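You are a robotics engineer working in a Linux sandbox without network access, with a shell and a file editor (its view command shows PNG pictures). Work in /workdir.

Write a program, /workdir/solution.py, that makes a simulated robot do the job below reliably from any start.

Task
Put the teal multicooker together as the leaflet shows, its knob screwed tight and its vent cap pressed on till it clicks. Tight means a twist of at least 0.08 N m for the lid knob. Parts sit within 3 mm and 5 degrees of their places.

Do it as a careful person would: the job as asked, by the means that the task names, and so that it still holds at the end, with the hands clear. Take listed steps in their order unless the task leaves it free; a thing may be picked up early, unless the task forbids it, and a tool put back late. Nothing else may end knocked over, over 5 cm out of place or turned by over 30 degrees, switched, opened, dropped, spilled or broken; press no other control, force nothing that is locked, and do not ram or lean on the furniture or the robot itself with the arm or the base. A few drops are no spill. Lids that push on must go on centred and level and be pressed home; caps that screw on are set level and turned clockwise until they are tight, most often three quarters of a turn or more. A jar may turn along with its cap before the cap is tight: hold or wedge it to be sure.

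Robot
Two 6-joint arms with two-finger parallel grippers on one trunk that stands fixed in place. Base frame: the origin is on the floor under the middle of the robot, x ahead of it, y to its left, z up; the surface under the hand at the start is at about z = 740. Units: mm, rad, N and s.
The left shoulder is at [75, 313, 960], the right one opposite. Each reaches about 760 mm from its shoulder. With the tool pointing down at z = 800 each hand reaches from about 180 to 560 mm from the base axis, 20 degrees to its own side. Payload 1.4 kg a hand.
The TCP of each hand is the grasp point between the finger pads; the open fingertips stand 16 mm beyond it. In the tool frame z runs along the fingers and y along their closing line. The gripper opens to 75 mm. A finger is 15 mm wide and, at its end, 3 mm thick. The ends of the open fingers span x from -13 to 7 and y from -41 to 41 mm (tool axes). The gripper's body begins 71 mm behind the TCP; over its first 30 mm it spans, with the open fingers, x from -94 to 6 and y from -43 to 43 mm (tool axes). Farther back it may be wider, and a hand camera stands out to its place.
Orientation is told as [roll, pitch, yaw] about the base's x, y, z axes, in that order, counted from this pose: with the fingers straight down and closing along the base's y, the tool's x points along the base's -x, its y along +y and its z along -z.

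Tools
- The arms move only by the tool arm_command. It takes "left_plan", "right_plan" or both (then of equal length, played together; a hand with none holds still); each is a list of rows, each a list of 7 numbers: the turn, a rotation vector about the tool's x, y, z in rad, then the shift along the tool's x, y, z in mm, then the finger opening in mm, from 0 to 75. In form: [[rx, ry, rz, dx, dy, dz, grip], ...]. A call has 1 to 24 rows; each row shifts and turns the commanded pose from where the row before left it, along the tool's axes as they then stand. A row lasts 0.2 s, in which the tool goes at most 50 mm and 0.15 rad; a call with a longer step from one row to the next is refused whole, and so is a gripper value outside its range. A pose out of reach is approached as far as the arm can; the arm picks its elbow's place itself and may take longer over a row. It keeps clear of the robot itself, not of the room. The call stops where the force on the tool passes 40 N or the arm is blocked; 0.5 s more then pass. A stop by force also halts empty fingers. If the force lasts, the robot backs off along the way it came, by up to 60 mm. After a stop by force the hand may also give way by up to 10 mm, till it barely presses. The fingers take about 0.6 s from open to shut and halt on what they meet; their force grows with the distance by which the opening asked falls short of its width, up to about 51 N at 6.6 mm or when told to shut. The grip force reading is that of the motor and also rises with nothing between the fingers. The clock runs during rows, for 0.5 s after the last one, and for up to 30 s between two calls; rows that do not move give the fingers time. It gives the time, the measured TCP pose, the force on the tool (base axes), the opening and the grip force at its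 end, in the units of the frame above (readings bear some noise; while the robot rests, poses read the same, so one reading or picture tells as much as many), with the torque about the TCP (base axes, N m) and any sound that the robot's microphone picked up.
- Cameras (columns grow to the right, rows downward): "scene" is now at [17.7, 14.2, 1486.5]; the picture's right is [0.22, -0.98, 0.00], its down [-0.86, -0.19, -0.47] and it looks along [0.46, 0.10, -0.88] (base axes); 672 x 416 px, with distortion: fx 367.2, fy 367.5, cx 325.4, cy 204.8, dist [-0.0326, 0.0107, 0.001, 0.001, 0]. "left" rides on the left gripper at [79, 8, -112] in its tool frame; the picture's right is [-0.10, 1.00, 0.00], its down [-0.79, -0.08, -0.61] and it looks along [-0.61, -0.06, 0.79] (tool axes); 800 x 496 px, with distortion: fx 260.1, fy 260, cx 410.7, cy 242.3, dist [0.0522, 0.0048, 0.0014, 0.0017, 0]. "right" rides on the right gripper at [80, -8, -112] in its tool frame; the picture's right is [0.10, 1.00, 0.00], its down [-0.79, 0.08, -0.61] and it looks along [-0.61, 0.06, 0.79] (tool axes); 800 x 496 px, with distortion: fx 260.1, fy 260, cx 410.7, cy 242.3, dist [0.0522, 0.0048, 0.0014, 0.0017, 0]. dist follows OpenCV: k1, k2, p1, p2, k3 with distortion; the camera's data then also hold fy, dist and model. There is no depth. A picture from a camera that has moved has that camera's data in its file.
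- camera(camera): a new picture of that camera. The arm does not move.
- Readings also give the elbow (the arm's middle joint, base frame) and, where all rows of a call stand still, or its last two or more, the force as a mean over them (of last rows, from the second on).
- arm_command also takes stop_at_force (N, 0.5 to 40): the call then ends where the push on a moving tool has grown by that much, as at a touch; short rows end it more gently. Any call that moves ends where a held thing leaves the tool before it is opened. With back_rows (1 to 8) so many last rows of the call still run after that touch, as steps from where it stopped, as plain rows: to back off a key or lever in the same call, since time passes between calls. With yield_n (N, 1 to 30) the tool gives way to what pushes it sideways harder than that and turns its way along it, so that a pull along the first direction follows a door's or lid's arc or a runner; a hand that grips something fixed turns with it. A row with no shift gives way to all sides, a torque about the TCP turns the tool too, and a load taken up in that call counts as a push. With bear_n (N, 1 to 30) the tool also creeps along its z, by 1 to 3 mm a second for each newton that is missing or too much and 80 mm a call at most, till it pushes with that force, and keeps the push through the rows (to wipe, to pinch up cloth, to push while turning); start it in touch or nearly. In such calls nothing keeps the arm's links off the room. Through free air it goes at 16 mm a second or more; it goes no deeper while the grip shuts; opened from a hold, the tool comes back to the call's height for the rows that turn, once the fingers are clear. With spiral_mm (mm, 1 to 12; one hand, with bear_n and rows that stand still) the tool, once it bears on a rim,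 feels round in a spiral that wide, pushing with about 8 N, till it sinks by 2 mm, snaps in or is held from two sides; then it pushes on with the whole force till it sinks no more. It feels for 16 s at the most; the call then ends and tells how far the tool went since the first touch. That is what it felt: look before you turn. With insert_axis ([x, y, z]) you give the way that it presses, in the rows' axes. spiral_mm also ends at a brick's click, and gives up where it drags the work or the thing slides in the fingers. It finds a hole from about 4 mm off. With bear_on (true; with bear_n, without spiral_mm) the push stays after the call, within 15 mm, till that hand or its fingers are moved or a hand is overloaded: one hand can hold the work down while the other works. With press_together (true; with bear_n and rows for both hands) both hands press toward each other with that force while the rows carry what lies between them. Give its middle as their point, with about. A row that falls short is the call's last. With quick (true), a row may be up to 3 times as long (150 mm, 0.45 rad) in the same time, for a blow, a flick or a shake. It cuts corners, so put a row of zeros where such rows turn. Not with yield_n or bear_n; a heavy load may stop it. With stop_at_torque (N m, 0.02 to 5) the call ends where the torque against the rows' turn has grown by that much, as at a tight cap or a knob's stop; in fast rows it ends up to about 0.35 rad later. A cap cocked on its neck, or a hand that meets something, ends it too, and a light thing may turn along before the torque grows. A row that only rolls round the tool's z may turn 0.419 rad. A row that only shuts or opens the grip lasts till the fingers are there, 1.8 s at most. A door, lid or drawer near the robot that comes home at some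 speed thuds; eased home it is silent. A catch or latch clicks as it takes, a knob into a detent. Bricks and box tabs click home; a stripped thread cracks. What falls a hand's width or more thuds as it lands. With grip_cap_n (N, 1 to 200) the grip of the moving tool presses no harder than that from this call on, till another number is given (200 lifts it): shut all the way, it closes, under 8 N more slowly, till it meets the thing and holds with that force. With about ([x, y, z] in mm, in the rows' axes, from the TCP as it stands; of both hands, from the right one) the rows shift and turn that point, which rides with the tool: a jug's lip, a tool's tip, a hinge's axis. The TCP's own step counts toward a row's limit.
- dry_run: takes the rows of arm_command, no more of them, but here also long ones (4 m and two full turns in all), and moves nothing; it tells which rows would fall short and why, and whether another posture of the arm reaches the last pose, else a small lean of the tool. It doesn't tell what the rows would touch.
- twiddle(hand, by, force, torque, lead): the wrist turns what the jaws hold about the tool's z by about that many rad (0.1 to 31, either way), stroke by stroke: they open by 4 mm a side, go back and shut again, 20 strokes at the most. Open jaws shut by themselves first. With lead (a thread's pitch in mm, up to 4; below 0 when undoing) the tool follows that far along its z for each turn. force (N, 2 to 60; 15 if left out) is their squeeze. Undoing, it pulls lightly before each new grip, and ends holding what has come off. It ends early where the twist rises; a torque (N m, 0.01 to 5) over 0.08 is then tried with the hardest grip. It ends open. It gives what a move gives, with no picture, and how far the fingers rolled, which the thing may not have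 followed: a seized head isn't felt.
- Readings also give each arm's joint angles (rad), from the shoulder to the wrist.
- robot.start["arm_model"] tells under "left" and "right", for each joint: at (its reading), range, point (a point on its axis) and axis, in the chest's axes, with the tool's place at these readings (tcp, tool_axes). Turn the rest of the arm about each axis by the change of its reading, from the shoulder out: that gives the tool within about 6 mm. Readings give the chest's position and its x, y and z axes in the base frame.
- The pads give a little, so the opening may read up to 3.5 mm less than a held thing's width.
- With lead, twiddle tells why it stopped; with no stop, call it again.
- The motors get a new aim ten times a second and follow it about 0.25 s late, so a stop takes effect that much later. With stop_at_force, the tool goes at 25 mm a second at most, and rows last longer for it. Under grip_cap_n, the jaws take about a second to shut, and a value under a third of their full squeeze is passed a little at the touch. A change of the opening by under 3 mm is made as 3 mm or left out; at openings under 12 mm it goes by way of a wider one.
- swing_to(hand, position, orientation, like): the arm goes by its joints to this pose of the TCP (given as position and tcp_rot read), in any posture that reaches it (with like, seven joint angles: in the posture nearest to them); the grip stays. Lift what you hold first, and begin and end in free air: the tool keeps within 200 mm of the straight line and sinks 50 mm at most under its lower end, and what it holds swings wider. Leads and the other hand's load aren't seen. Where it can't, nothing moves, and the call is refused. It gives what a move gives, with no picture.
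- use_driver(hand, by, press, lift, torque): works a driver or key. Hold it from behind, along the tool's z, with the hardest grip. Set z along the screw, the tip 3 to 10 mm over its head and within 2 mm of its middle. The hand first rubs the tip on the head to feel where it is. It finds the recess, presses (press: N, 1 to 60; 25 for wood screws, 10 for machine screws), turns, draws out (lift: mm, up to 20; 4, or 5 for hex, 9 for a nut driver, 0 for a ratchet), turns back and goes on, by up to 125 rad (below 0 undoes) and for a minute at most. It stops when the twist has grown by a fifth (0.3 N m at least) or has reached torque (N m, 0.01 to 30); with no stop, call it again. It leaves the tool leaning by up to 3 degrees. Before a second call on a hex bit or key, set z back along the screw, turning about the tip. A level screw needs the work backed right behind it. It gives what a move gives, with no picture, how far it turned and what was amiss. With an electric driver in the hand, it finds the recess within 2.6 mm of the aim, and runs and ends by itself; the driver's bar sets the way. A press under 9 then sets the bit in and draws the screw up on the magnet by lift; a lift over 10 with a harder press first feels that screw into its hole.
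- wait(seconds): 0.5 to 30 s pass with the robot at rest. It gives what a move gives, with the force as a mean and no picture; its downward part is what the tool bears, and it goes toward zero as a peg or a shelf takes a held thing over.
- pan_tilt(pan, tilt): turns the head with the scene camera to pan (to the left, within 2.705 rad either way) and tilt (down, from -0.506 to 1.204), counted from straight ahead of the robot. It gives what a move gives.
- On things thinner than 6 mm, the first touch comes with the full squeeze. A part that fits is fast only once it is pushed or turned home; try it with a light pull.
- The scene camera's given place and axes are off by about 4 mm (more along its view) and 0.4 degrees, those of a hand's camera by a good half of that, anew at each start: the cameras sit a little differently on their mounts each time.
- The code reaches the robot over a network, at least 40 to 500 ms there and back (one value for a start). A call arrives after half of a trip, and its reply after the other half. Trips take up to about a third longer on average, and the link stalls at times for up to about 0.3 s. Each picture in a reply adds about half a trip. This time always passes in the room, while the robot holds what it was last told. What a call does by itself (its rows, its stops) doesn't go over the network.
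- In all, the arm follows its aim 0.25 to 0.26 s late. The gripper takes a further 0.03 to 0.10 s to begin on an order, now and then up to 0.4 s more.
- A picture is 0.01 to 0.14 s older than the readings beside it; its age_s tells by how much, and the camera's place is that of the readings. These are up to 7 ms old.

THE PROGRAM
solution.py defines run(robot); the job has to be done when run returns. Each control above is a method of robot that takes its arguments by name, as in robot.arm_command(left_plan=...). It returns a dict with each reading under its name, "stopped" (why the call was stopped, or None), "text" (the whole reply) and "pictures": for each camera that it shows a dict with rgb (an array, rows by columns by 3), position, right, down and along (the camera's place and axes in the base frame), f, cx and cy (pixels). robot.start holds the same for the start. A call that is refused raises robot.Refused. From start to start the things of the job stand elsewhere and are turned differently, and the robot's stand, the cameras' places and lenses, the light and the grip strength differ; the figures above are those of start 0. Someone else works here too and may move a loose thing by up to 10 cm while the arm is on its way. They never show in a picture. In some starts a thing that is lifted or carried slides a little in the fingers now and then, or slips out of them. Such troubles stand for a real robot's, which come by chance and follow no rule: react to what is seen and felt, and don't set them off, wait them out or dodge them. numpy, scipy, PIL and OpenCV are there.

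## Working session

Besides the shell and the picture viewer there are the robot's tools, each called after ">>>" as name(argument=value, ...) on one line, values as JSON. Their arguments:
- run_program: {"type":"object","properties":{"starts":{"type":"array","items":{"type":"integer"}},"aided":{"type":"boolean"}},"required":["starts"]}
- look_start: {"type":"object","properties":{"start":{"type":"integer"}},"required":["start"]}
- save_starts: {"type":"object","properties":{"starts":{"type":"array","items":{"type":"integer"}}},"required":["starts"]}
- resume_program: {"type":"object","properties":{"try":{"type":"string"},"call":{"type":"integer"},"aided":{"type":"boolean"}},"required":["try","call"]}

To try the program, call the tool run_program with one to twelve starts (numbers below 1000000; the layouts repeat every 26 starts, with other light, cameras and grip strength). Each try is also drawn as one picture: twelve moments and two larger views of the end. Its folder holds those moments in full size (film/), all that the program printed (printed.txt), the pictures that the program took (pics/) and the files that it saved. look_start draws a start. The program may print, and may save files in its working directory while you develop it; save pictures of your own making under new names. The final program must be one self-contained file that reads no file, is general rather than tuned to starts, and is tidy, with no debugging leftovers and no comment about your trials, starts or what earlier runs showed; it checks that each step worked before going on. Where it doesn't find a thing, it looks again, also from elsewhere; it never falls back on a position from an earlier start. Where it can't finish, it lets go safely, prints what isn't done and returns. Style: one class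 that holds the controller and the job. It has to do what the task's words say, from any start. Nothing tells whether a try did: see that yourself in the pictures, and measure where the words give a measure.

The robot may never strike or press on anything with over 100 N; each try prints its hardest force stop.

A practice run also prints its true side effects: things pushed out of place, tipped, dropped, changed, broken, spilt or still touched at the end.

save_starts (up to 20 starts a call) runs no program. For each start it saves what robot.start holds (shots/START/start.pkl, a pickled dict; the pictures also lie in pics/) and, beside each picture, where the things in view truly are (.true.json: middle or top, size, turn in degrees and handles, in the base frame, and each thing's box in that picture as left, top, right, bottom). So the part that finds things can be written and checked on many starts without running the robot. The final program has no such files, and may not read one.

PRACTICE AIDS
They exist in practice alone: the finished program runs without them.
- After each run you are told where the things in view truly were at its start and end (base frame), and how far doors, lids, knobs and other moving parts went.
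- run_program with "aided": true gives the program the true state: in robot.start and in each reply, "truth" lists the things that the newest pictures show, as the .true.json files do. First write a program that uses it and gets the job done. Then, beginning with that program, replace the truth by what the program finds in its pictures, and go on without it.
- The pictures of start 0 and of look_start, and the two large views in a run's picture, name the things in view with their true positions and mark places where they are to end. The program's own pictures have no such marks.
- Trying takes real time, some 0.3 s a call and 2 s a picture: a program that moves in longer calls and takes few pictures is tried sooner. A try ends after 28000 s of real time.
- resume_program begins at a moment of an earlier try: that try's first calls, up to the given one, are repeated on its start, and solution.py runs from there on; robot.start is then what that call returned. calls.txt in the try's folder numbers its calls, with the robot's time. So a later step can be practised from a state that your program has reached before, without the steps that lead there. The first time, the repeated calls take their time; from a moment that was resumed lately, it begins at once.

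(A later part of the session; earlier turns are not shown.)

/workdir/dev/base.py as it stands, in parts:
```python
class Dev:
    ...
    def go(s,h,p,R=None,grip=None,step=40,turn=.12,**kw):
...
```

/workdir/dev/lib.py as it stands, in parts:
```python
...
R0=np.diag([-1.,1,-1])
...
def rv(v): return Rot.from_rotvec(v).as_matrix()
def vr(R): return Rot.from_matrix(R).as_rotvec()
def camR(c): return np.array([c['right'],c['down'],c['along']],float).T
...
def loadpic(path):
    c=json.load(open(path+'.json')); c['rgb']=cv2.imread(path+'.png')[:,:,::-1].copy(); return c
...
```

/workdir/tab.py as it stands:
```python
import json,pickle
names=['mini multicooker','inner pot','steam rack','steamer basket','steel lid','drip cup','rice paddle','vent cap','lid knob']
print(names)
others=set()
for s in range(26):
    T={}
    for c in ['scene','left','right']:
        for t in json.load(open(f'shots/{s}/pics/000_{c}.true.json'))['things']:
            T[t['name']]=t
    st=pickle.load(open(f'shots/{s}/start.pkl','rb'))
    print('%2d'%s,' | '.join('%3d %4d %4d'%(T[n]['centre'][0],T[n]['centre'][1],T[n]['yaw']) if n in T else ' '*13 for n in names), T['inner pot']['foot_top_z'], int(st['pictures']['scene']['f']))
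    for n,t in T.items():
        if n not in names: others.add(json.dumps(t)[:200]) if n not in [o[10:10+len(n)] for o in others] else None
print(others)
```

View /workdir/v.png

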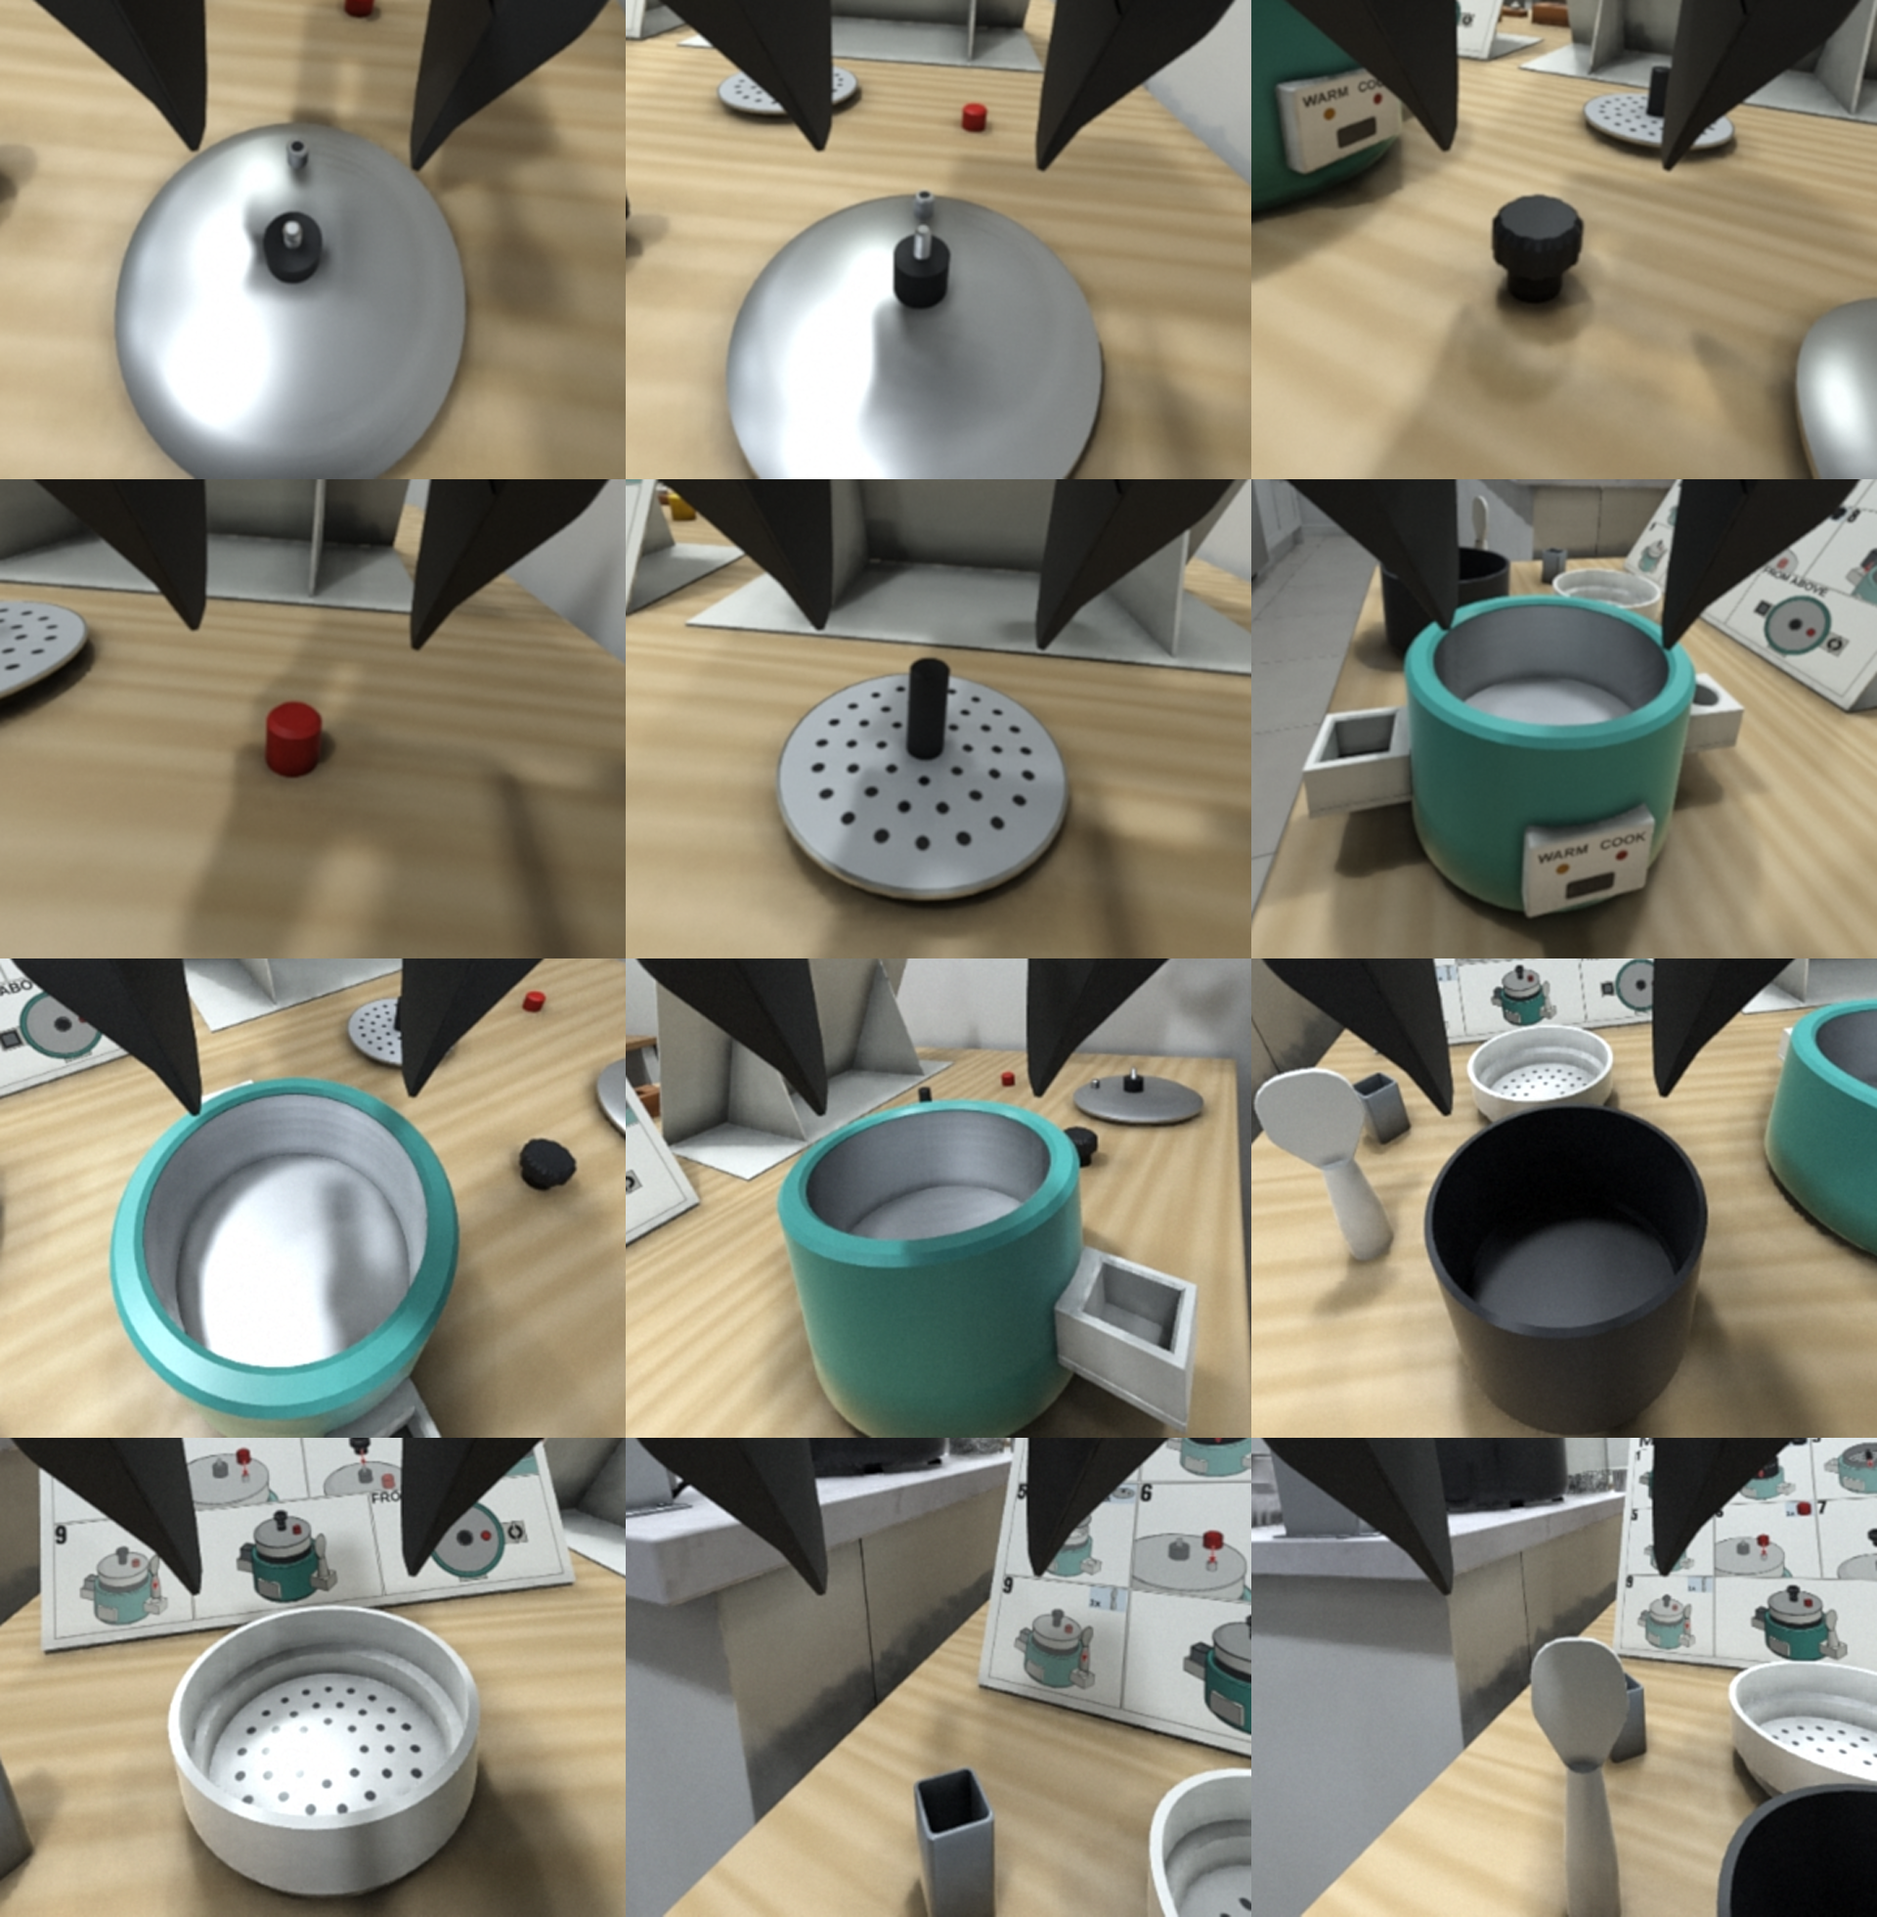

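```bash
cd /workdir; cat > dev/p3.py <<'E'
def run(robot):
    d=Dev(robot)
    def T(n,name='mini multicooker'):
        for t in robot.camera(camera='scene')['truth']:
            if t['name']==name: print(n,t)
    d.go('right',[250,-400,980],R0)
    c=np.array([416,121,0.])
    yaw=-.3
    R=rv([0,0,yaw])@R0
    p=c+74*R[:,1]
    d.go('left',p+[0,0,900],R,grip=50)
    robot.camera(camera='left')
    d.go('left',p+[0,0,835],R,step=15)
    robot.camera(camera='left')
    d.go('left',p+[0,0,835],R,grip=0)
    print(d.last['left_finger_gap'],d.last['left_grasp_force'])
    robot.camera(camera='left')
    T('grip')
    d.go('left',p+[0,0,838],R,step=15)
    c2=np.array([370,50,0.])
    d.go('left',c2+74*R[:,1]+[0,0,838],R,step=8)
    T('drag')
    for a in np.linspace(0,.8,3)[1:]:
        R=rv([0,0,yaw+a])@R0
        d.go('left',c2+74*R[:,1]+[0,0,838],R,step=8,turn=.08)
        T('turn')
    robot.camera(camera='left')
    d.go('left',c2+74*R[:,1]+[0,0,880],R,step=8,turn=.08)
    T('lift')
    print(robot.wait(seconds=1)['text'])
    robot.camera(camera='left')
    d.go('left',c2+74*R[:,1]+[0,0,835],R,step=8,turn=.08)
    d.go('left',c2+74*R[:,1]+[0,0,835],R,grip=50)
    d.go('left',c2+74*R[:,1]+[0,0,930],R)
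    T('end')
E
cat dev/lib.py dev/base.py dev/p3.py > solution.py
```

```text
(no output)
```

>>> run_program(starts=[0], aided=true)

```text
start 0: the program ran to its end; ended at 23 s after 24 calls; force stops 0; side effects: none; picture: runs/006_start0/film.png
truly, at the start (base frame, mm): mini multicooker middle [416.0, 121.0, 792.0], turned -3.0 degrees; inner pot middle [370.0, 354.0, 782.0], turned -100.0 degrees; steam rack middle [579.0, -87.0, 765.0], turned -85.0 degrees; steamer basket middle [560.0, 358.0, 763.0], turned -98.0 degrees; steel lid middle [369.0, -225.0, 763.0], turned 4.0 degrees; drip cup middle [535.0, 501.0, 766.0], turned -135.0 degrees; rice paddle middle [420.0, 481.0, 807.0], turned -163.0 degrees; vent cap middle [545.0, -249.0, 749.0], turned 138.0 degrees; lid knob middle [391.0, -70.0, 755.0], turned 120.0 degrees; rice cooker plug middle [574.0, 770.0, 963.0], turned 90.0 degrees
truly, at the end (base frame, mm): mini multicooker middle [357.0, 67.0, 792.0], turned 51.0 degrees; inner pot middle [370.0, 354.0, 782.0], turned -100.0 degrees; steam rack middle [579.0, -87.0, 765.0], turned -85.0 degrees; steamer basket middle [560.0, 358.0, 763.0], turned -98.0 degrees; steel lid middle [369.0, -225.0, 763.0], turned 4.0 degrees; drip cup middle [535.0, 501.0, 766.0], turned -135.0 degrees; rice paddle middle [420.0, 481.0, 807.0], turned -163.0 degrees; vent cap middle [545.0, -249.0, 749.0], turned 138.0 degrees; lid knob middle [391.0, -70.0, 755.0], turned 120.0 degrees
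ni multicooker', 'centre': [423.0, 115.0, 793.0], 'size': [250.0, 165.0, 105.0], 'yaw': 5.0, 'tilt': 0, 'foot_top_z': [740.0, 845.0]}
left cmd [437.9 191.7 838. ] err [ 0.1  1.3 -0.6] [ 0.5 -0.  -0.2] F [0.9, 0.4, -2.3] None []
left cmd [391.9 120.7 838. ] err [19.4 32.  12.2] [ 5.6 -4.1  0.5] F [5.6, 6.9, 6.4] None []
drag {'name': 'mini multicooker', 'centre': [402.0, 77.0, 799.0], 'size': [250.0, 165.0, 105.0], 'yaw': 6.0, 'tilt': 6, 'foot_top_z': [732.0, 866.0]}
left cmd [362.6 123.6 838. ] err [ 1.  31.1  5.3] [5.9 0.4 0.1] F [6.1, 5.6, 4.0] None []
turn {'name': 'mini multicooker', 'centre': [379.0, 77.0, 795.0], 'size': [250.0, 165.0, 105.0], 'yaw': 28.0, 'tilt': 2, 'foot_top_z': [738.0, 851.0]}
left cmd [334.5 114.9 838. ] err [-2.9 15.5 -1.3] [ 3.9  0.3 -1.7] F [-3.4, 3.9, 1.1] None []
turn {'name': 'mini multicooker', 'centre': [372.0, 60.0, 792.0], 'size': [250.0, 165.0, 105.0], 'yaw': 49.0, 'tilt': 0, 'foot_top_z': [740.0, 845.0]}
left cmd [334.5 114.9 880. ] err [-15.9  19.4 -23. ] [ 5.9  4.  -0.3] F [-0.5, -0.8, -11.1] None []
lift {'name': 'mini multicooker', 'centre': [357.0, 67.0, 805.0], 'size': [250.0, 165.0, 105.0], 'yaw': 51.0, 'tilt': 5, 'foot_top_z': [745.0, 865.0]}
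time: 19.0
left_position: [318.6, 134.1, 856.9]
left_tcp_rot: [0.124, 0.012, 0.496]
left_wrist_force: [-1.0, 0.3, -9.6]
left_mean force: [0.16, 0.12, -9.99]
left_torque: [0.59, 0.47, -0.04]
left_finger_gap: 13.9
left_grasp_force: 51.5
left_joint angles: [0.483, 0.422, 0.0, 1.824, 1.005, 1.63, 0.979]
left_elbow: [172.9, 241.0, 1201.2]
right_position: [249.2, -388.2, 982.1]
right_tcp_rot: [0.035, -0.005, 0.009]
right_wrist_force: [-1.0, 7.0, -0.4]
right_mean force: [-0.71, 6.5, -0.36]
right_torque: [-0.12, 0.01, 0.0]
right_finger_gap: 74.6
right_grasp_force: 0.0
right_joint angles: [-0.382, -0.08, 0.0, 1.894, 1.337, 1.538, -0.391]
right_elbow: [58.9, -300.1, 1223.0]
the right forearm leant on something, up to 6 N
chest position: [0.0, 0.3, 960.3]
chest axes: [[1.0, 0.0, 0.0], [0.0, 1.0, -0.0003], [0.0, 0.0003, 1.0]]
head pan, tilt: [0.22, 1.077]
left cmd [334.5 114.9 835. ] err [-16.5  19.8   6.5] [ 5.5  3.3 -0.2] F [-2.0, 1.6, 5.9] None []
left cmd [334.5 114.9 835. ] err [-6.3  8.9  1.9] [ 2.3  1.6 -0.2] F [-0.5, 1.8, 2.7] None []
left cmd [334.5 114.9 930. ] err [-0.8  4.1 -3.2] [ 0.9  0.  -0.2] F [-2.0, 1.6, -2.0] None []
end {'name': 'mini multicooker', 'centre': [357.0, 67.0, 792.0], 'size': [250.0, 165.0, 105.0], 'yaw': 51.0, 'tilt': 0, 'foot_top_z': [740.0, 845.0]}
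```

```bash
cd /workdir; cut -c1-220 runs/006_start0/printed.txt | grep -v "^right_\|chest"
```

```text
right cmd [ 250. -400.  980.] err [-0.6 11.4  2. ] [ 1.8 -0.3  0.5] F [0.5, 9.9, 0.0] None []
left cmd [437.9 191.7 900. ] err [1.7 0.  1. ] [0.1 0.1 0.1] F [-9.9, 1.9, -2.2] None []
left cmd [437.9 191.7 835. ] err [ 1.9 -1.3  3.7] [ 0.  -0.3  0. ] F [1.3, -0.6, 0.6] None []
left cmd [437.9 191.7 835. ] err [0.2 1.6 2.3] [ 0.5 -0.  -0.1] F [0.8, 1.2, -0.1] None []
13.9 50.5
grip {'name': 'mini multicooker', 'centre': [423.0, 115.0, 793.0], 'size': [250.0, 165.0, 105.0], 'yaw': 5.0, 'tilt': 0, 'foot_top_z': [740.0, 845.0]}
left cmd [437.9 191.7 838. ] err [ 0.1  1.3 -0.6] [ 0.5 -0.  -0.2] F [0.9, 0.4, -2.3] None []
left cmd [391.9 120.7 838. ] err [19.4 32.  12.2] [ 5.6 -4.1  0.5] F [5.6, 6.9, 6.4] None []
drag {'name': 'mini multicooker', 'centre': [402.0, 77.0, 799.0], 'size': [250.0, 165.0, 105.0], 'yaw': 6.0, 'tilt': 6, 'foot_top_z': [732.0, 866.0]}
left cmd [362.6 123.6 838. ] err [ 1.  31.1  5.3] [5.9 0.4 0.1] F [6.1, 5.6, 4.0] None []
turn {'name': 'mini multicooker', 'centre': [379.0, 77.0, 795.0], 'size': [250.0, 165.0, 105.0], 'yaw': 28.0, 'tilt': 2, 'foot_top_z': [738.0, 851.0]}
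left cmd [334.5 114.9 838. ] err [-2.9 15.5 -1.3] [ 3.9  0.3 -1.7] F [-3.4, 3.9, 1.1] None []
turn {'name': 'mini multicooker', 'centre': [372.0, 60.0, 792.0], 'size': [250.0, 165.0, 105.0], 'yaw': 49.0, 'tilt': 0, 'foot_top_z': [740.0, 845.0]}
left cmd [334.5 114.9 880. ] err [-15.9  19.4 -23. ] [ 5.9  4.  -0.3] F [-0.5, -0.8, -11.1] None []
lift {'name': 'mini multicooker', 'centre': [357.0, 67.0, 805.0], 'size': [250.0, 165.0, 105.0], 'yaw': 51.0, 'tilt': 5, 'foot_top_z': [745.0, 865.0]}
time: 19.0
left_position: [318.6, 134.1, 856.9]
left_tcp_rot: [0.124, 0.012, 0.496]
left_wrist_force: [-1.0, 0.3, -9.6]
left_mean force: [0.16, 0.12, -9.99]
left_torque: [0.59, 0.47, -0.04]
left_finger_gap: 13.9
left_grasp_force: 51.5
left_joint angles: [0.483, 0.422, 0.0, 1.824, 1.005, 1.63, 0.979]
left_elbow: [172.9, 241.0, 1201.2]
the right forearm leant on something, up to 6 N
head pan, tilt: [0.22, 1.077]
left cmd [334.5 114.9 835. ] err [-16.5  19.8   6.5] [ 5.5  3.3 -0.2] F [-2.0, 1.6, 5.9] None []
left cmd [334.5 114.9 835. ] err [-6.3  8.9  1.9] [ 2.3  1.6 -0.2] F [-0.5, 1.8, 2.7] None []
left cmd [334.5 114.9 930. ] err [-0.8  4.1 -3.2] [ 0.9  0.  -0.2] F [-2.0, 1.6, -2.0] None []
end {'name': 'mini multicooker', 'centre': [357.0, 67.0, 792.0], 'size': [250.0, 165.0, 105.0], 'yaw': 51.0, 'tilt': 0, 'foot_top_z': [740.0, 845.0]}
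```

```bash
cd /workdir
cat > dev/fit.py <<'E'
from lib import *
from scipy.ndimage import map_coordinates
def pose(p,R=None):
    T=np.eye(4); T[:3,3]=p
    if R is not None: T[:3,:3]=R
    return T
def inv(T): return pose(-T[:3,:3].T@T[:3,3],T[:3,:3].T)
def ap(T,P): return P@T[:3,:3].T+T[:3,3]
def Rz(a): return rv([0,0,a])
def camT(c): return pose(c['position'],Rot.from_matrix(camR(c)).as_matrix())
def pj(c,q):
    x,y=q[:,0]/q[:,2],q[:,1]/q[:,2]; k1,k2,p1,p2,k3=c['dist']; r=x*x+y*y; s=1+k1*r+k2*r*r
    return np.c_[c['f']*(x*s+2*p1*x*y+p2*(r+2*x*x))+c['cx'],c['fy']*(y*s+p1*(r+2*y*y)+2*p2*x*y)+c['cy']]
# geometry: lathes: (cx, [(r,z),...]) ; boxes: (lo,hi) ; lines
G=dict(ck_R=80,ck_ch=101,ck_r2=76,ck_ri=67.5,ck_fl=50,ck_H=105,
 sq_x0=-125,sq_w=21,sq_z0=45,sq_z1=80,sq_hx=-104,sq_h=16,ro_x1=125,ro_w=21,ro_z0=45,ro_z1=80,ro_hx=104,ro_r=14.5,pn_w=28,pn_y=-85,pn_z0=15,pn_z1=50,
 po_R=65.5,po_ri=62.5,po_H=85,po_fl=3,po_rb=65.5,po_zb=3,
 ra_R=57.5,ra_z=8,ra_z0=4,ra_pr=8,ra_H=50,
 ba_R=67,ba_ri=63.5,ba_H=46,ba_z=16,ba_r0=61,ba_r1=57,ba_zi=19,ba_fl=3,
 li_R=69,li_z=6,li_zc=16,li_br=11,li_bz=34,li_sr=3,li_H=46,li_px=40,li_pr=4,li_pz=24,li_pz0=13,
 ca_R=10,ca_H=18,ca_ch=16.5,kn_R=17,kn_z=15,kn_r=10,kn_H=30,kn_ch=28,kn_r2=15,cu_w=15,cu_wi=13,cu_H=52,pa_r0=13,pa_r1=7,pa_z=78,pa_z0=8)
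def models(g):
    g=type('g',(),g)
    def rect(x0,x1,y0,y1,z): 
        P=[(x0,y0,z),(x1,y0,z),(x1,y1,z),(x0,y1,z)]; return [(P[i],P[(i+1)%4]) for i in range(4)]
    M={}
    M['mini multicooker']=dict(l=[(0,[(g.ck_R,3),(g.ck_R,g.ck_ch),(g.ck_r2,g.ck_H),(g.ck_ri,g.ck_H),(g.ck_ri,g.ck_fl),(0,g.ck_fl)],[1,2,3,4],[0])],
        b=[((g.sq_x0,-g.sq_w,g.sq_z0),(-76,g.sq_w,g.sq_z1)),((76,-g.ro_w,g.ro_z0),(g.ro_x1,g.ro_w,g.ro_z1)),((-g.pn_w,g.pn_y,g.pn_z0),(g.pn_w,-70,g.pn_z1))],
        s=rect(g.sq_hx-g.sq_h,g.sq_hx+g.sq_h,-g.sq_h,g.sq_h,g.sq_z1))
    M['mini multicooker']['l'].append((g.ro_hx,[(g.ro_r,g.ro_z1),(0,g.ro_z1)],[0],[]))
    M['inner pot']=dict(l=[(0,[(g.po_rb,g.po_zb),(g.po_R,g.po_H),(g.po_ri,g.po_H),(g.po_ri,g.po_fl),(0,g.po_fl)],[0,1,2],[0])])
    M['steam rack']=dict(l=[(0,[(g.ra_R,g.ra_z0),(g.ra_R,g.ra_z),(g.ra_pr,g.ra_z),(g.ra_pr,g.ra_H),(0,g.ra_H)],[1,2,3],[2])])
    M['steamer basket']=dict(l=[(0,[(g.ba_r0,0),(g.ba_r0,g.ba_z),(g.ba_R,g.ba_z),(g.ba_R,g.ba_H),(g.ba_ri,g.ba_H),(g.ba_ri,g.ba_zi),(g.ba_r1,g.ba_zi),(g.ba_r1,g.ba_fl),(0,g.ba_fl)],[0,2,3,4],[0,2])])
    M['steel lid']=dict(l=[(0,[(g.li_R,g.li_z),(g.li_br,g.li_zc),(g.li_br,g.li_bz),(g.li_sr,g.li_bz),(g.li_sr,g.li_H),(0,g.li_H)],[0,1,2,4],[1,3]),(g.li_px,[(g.li_pr,g.li_pz0),(g.li_pr,g.li_pz),(0,g.li_pz)],[1],[0])])
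    M['vent cap']=dict(l=[(0,[(g.ca_R,0),(g.ca_R,g.ca_ch),(g.ca_R-1.5,g.ca_H),(0,g.ca_H)],[0,1,2],[0])])
    M['lid knob']=dict(l=[(0,[(g.kn_r,0),(g.kn_r,g.kn_z),(g.kn_R,g.kn_z),(g.kn_R,g.kn_ch),(g.kn_r2,g.kn_H),(0,g.kn_H)],[0,2,3,4],[0,2])])
    M['drip cup']=dict(l=[],b=[((-g.cu_w,-g.cu_w,0),(g.cu_w,g.cu_w,g.cu_H))],s=rect(-g.cu_wi,g.cu_wi,-g.cu_wi,g.cu_wi,g.cu_H))
    M['rice paddle']=dict(l=[(0,[(g.pa_r0,0),(g.pa_r0,g.pa_z0),(g.pa_r1,g.pa_z),(0,g.pa_z)],[0],[1])])
    return M
def edges(m,eye,n=64):
    P=[];D=[];I=[];k=0
    def line(a,b,n=8):
        nonlocal k
        a=np.array(a,float);b=np.array(b,float);t=(np.arange(n)+.5)/n
        P.append(a+t[:,None]*(b-a));D.append(np.tile((b-a)/np.linalg.norm(b-a),(n,1)));I.append(np.full(n,k));k+=1
    for cx,pr,rings,limbs in m['l']:
        for i in rings:
            r,z=pr[i]; nn=n if pr[i][0]>30 else 24; a=np.arange(nn)*2*np.pi/nn
            P.append(np.c_[cx+r*np.cos(a),r*np.sin(a),z+0*a]);D.append(np.c_[-np.sin(a),np.cos(a),0*a]);I.append(np.full(nn,k));k+=1
        for i in limbs:
            (r0,z0),(r1,z1)=pr[i],pr[i+1]
            re=r0+(r1-r0)*(eye[2]-z0)/(z1-z0); d=np.hypot(eye[0]-cx,eye[1]); a0=np.arctan2(eye[1],eye[0]-cx)
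            for s in (-1,1):
                a=a0+s*np.arccos(np.clip(re/d,-1,1))
                line((cx+r0*np.cos(a),r0*np.sin(a),z0),(cx+r1*np.cos(a),r1*np.sin(a),z1),6)
    for lo,hi in m.get('b',[]):
        B=np.array([lo,hi],float)
        for ax in range(3):
            for i in (0,1):
                for j in (0,1):
                    a=B[0].copy(); a[(ax+1)%3]=B[i,(ax+1)%3]; a[(ax+2)%3]=B[j,(ax+2)%3]; b=a.copy(); b[ax]=B[1,ax]; line(a,b)
    for a,b in m.get('s',[]): line(a,b)
    return np.vstack(P),np.vstack(D),np.concatenate(I)
def cast(m,o,d):
    best=np.full(len(d),np.inf)
    with np.errstate(all='ignore'):
        for cx,pr,_,_ in m['l']:
            oo=o-[cx,0,0]
            for (r0,z0),(r1,z1) in zip(pr,pr[1:]):
                if abs(z1-z0)<1e-6:
                    t=(z0-oo[2])/d[:,2]; r=np.hypot(oo[0]+t*d[:,0],oo[1]+t*d[:,1]); ok=(r>=min(r0,r1))&(r<=max(r0,r1))&(t>0); best=np.where(ok&(t<best),t,best)
                else:
                    k=(r1-r0)/(z1-z0); e=r0+k*(oo[2]-z0)
                    A=d[:,0]**2+d[:,1]**2-(k*d[:,2])**2; B=oo[0]*d[:,0]+oo[1]*d[:,1]-e*k*d[:,2]; C=oo[0]**2+oo[1]**2-e*e
                    s=np.sqrt(B*B-A*C)
                    for t in ((-B-s)/A,(-B+s)/A):
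                        z=oo[2]+t*d[:,2]; ok=(z>=min(z0,z1))&(z<=max(z0,z1))&(t>0); best=np.where(ok&(t<best),t,best)
        for lo,hi in m.get('b',[]):
            a=(np.array(lo)-o)/d;b=(np.array(hi)-o)/d; t0=np.minimum(a,b).max(1);t1=np.maximum(a,b).min(1); best=np.where((t0<t1)&(t0>0)&(t0<best),t0,best)
    return best
def handmask(c,name):
    m=np.zeros(c['rgb'].shape[:2],np.uint8)
    if name=='left': polys=[[(355,210),(335,225),(225,345),(300,496),(360,496)],[(480,200),(505,210),(645,345),(580,496),(470,496),(468,330)]]
    elif name=='right': polys=[[(350,192),(330,205),(188,340),(270,496),(345,496),(352,300)],[(474,212),(497,222),(620,345),(560,496),(474,496)]]
    else: return m
    for p in polys: cv2.fillPoly(m,[np.array(p)],1)
    m[322:,220:620]=1
    return cv2.dilate(m,np.ones((9,9)))
def visible(c,Tc,W,M,mask,only=None):
    out={}
    for n,T in W.items():
        if only and n not in only: continue
        Tm=inv(Tc)@T; eye=inv(Tm)[:3,3]
        P,D,I=edges(M[n],eye); q=ap(Tm,P); ok=(q[:,2]>20)&(np.abs(q[:,0])<1.5*q[:,2])&(np.abs(q[:,1])<q[:,2])
        if ok.sum()<5: continue
        q[~ok]=[0,0,1]; uv=pj(c,q); H,Wd=mask.shape
        ok&=(uv[:,0]>5)&(uv[:,0]<Wd-6)&(uv[:,1]>5)&(uv[:,1]<H-6)
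        idx=np.flatnonzero(ok); idx=idx[mask[uv[idx,1].astype(int),uv[idx,0].astype(int)]==0]
        Pw=ap(T,P[idx]); keep=np.ones(len(idx),bool)
        for n2,T2 in W.items():
            Ti=inv(T2); o=ap(Ti,Tc[:3,3]); d=ap(Ti,Pw)-o; L=np.linalg.norm(d,axis=1)
            keep&=cast(M[n2],o,d/L[:,None])>L-1.0
        if keep.sum()>4: out[n]=(idx[keep],eye)
    return out
def project(c,Tc,T,m,idx,eye):
    P,D,I=edges(m,eye); Tm=inv(Tc)@T
    uv=pj(c,ap(Tm,P[idx])); t=pj(c,ap(Tm,P[idx]+.1*D[idx]))-uv; t/=np.linalg.norm(t,axis=1)[:,None]+1e-9
    return uv,np.c_[t[:,1],-t[:,0]]
def feat(c):
    im=cv2.GaussianBlur(c['rgb'].astype(np.float32),(0,0),.7); L=im.mean(2)
    F=np.dstack([L,1.5*(im[...,0]-im[...,2]),1.5*(im[...,1]-(im[...,0]+im[...,2])/2)])
    c['gx']=cv2.Sobel(F,-1,1,0,scale=1/8);c['gy']=cv2.Sobel(F,-1,0,1,scale=1/8);c['L']=cv2.GaussianBlur(L,(0,0),1.5)
def samp(im,X): 
    return cv2.remap(im,X[...,0].astype(np.float32),X[...,1].astype(np.float32),cv2.INTER_LINEAR)
def strength(c,X,n):
    gx=samp(c['gx'],X);gy=samp(c['gy'],X); nx=n[:,0,None,None];ny=n[:,1,None,None]
    a=np.linalg.norm(gx*nx+gy*ny,axis=2); b=np.linalg.norm(gx*ny-gy*nx,axis=2)
    return np.maximum(a-b,0),a
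def search(c,uv,n,W):
    s=np.arange(-W-1,W+1.01,.5); X=uv[:,None]+s[None,:,None]*n[:,None]
    g,a=strength(c,X,n)
    pk=np.zeros_like(g,bool); pk[:,1:-1]=(a[:,1:-1]>=a[:,:-2])&(a[:,1:-1]>a[:,2:])
    sc=pk*(g/(g+6))*np.exp(-.5*(s/(W*.6))**2); i=np.clip(sc.argmax(1),2,len(s)-3); r=np.arange(len(i))
    l,m,h=a[r,i-2],a[r,i],a[r,i+2]; off=np.clip(.5*(l-h)/(l-2*m+h-1e-6),-.5,.5)
    w=np.where(sc.max(1)>0,g[r,i]**2/(g[r,i]**2+9),0)
    return uv+(s[i]+off)[:,None]*n,w
def dT(x): return pose(x[:3],rv(np.array(x[3:6])/100))
def draw(c,Tc,W,M,mask,s=3,box=None):
    im=cv2.resize(c['rgb'][:,:,::-1],None,fx=s,fy=s,interpolation=cv2.INTER_CUBIC)
    for n,(idx,eye) in visible(c,Tc,W,M,mask).items():
        for u in project(c,Tc,W[n],M[n],idx,eye)[0]: cv2.circle(im,tuple(((u+.5)*s-.5).round().astype(int)),1,(255,0,255),-1)
    if box: im=im[int(box[1]*s):int(box[3]*s),int(box[0]*s):int(box[2]*s)]
    return im
def truthW(things):
    W={}
    for t in things:
        if t['name'] in models(G):
            R=Rz(np.radians(t['yaw'])); p=np.array([*t['centre'][:2],740.])
            if t['name']=='mini multicooker': p+=R@[0,2.5,0]
            W[t['name']]=pose(p,R)
    return W
def starttruth(s):
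    T={}
    for c in ['scene','left','right']:
        for t in json.load(open(f'/workdir/shots/{s%26}/pics/000_{c}.true.json'))['things']: T[t['name']]=t
    return truthW(T.values())
from scipy.optimize import least_squares, minimize
def coarse(c,Tc,W,M,mask,rng=30):
    V=visible(c,Tc,W,M,mask); U=[project(c,Tc,W[n],M[n],*V[n]) for n in V]
    uv=np.vstack([u[0] for u in U]); nn=np.vstack([u[1] for u in U]); q=np.c_[(uv-[c['cx'],c['cy']])/c['f'],np.ones(len(uv))]
    base=pj(c,q)
    a=np.arange(-rng,rng+1,2)/c['f']; cand=np.array([(x,y,z) for x in a for y in a for z in np.radians([-4,-2,0,2,4])])
    sub=slice(None,None,max(1,len(uv)//150)); q=q[sub]
    Q=np.einsum('kij,nj->nki',Rot.from_rotvec(cand).as_matrix(),q)
    X=pj(c,Q.reshape(-1,3)).reshape(len(q),-1,2)+(uv-base)[sub][:,None]
    c2={k:cv2.GaussianBlur(c[k],(0,0),1.5) for k in('gx','gy')}
    g=strength(c2,X,nn[sub])[0]; sc=(g/(g+4)).mean(0)
    return Tc@pose([0,0,0],rv(cand[sc.argmax()]).T)
def fitcam(c,Tc,W,M,mask,Ws=(10,7,5,3,2,2)):
    for Wd in Ws:
        V=visible(c,Tc,W,M,mask); PP=[];E=[];N=[];w=[]
        for n in V:
            uv,nn=project(c,Tc,W[n],M[n],*V[n]); e,ww=search(c,uv,nn,Wd)
            PP.append(ap(W[n],edges(M[n],V[n][1])[0][V[n][0]]));E.append(e);N.append(nn);w.append(ww)
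        PP=np.vstack(PP);E=np.vstack(E);N=np.vstack(N);w=np.concatenate(w)
        f=lambda x: np.r_[np.sqrt(w)*((pj(c,ap(inv(Tc@dT(x)),PP))-E)*N).sum(1),x*.1]
        r=least_squares(f,np.zeros(6),loss='cauchy',f_scale=Wd/4); Tc=Tc@dT(r.x)
    res=((pj(c,ap(inv(Tc),PP))-E)*N).sum(1)
    return Tc,(w*(np.abs(res)<1)).mean(),np.linalg.inv(r.jac.T@r.jac)
E
cat > dev/t2.py <<'E'
from fit import *
import glob
np.set_printoptions(precision=1,suppress=True,linewidth=200)
W=starttruth(0);M=models(G)
fs=sorted(glob.glob('../runs/005_start0/pics/*.png'))[3:-1]
ims=[];out={}
for f in fs:
    c=loadpic(f[:-4]);feat(c);mask=handmask(c,f[:-4].split('_')[-1]);T0=camT(c)
    T=coarse(c,T0,W,M,mask); T,q,C=fitcam(c,T,W,M,mask)
    print(f[-14:],'%.2f'%q,T[:3,3]-T0[:3,3],np.degrees(vr(T[:3,:3]@T0[:3,:3].T)))
    out[f]=T
    ims.append(draw(c,T,W,M,mask,1.5,(190,0,630,300))[::-1,::-1])
pickle.dump(out,open('cams.pkl','wb'))
cv2.imwrite('../v.png',np.vstack([np.hstack(ims[i*3:i*3+3]) for i in range(4)]))
E
cd dev; time python3 t2.py
```

```text
/005_right.png 0.49 [ 1.8 -3.7 -3.2] [ 0.1 -0.6 -0.6]
/010_right.png 0.38 [ 4.  -1.7 -0.4] [-0.3  0.1 -0.6]
/015_right.png 0.45 [ 5.2 -4.2 -1. ] [-0.3  0.8 -0.6]
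/020_right.png 0.60 [5.4 0.6 1.5] [-1.3  1.2 -0.6]
/024_right.png 0.59 [ 4.9 -3.7  2.5] [-0.8  1.8  0.1]
/029_right.png 0.39 [2.6 0.9 1.5] [-1.5  0.2 -1.1]
s/035_left.png 0.39 [-4.2 -4.4 -4.9] [-1.7 -2.8 -0.6]
s/040_left.png 0.41 [-6.4 -7.7  1.9] [ 0.3 -4.4 -0.3]
s/045_left.png 0.54 [-9.  -2.7 -2.4] [ 1.5 -4.2 -0.5]
s/049_left.png 0.61 [-5.9 -2.5  0.9] [ 1.6 -2.8 -0.3]
s/054_left.png 0.73 [-4.6 -0.7  2.4] [ 1.7 -2.4  0.3]
s/059_left.png 0.50 [-8.3  1.4  1. ] [ 2.3 -3.5 -0.4]
real	0m4.033s
user	0m3.768s
sys	0m0.437s
```

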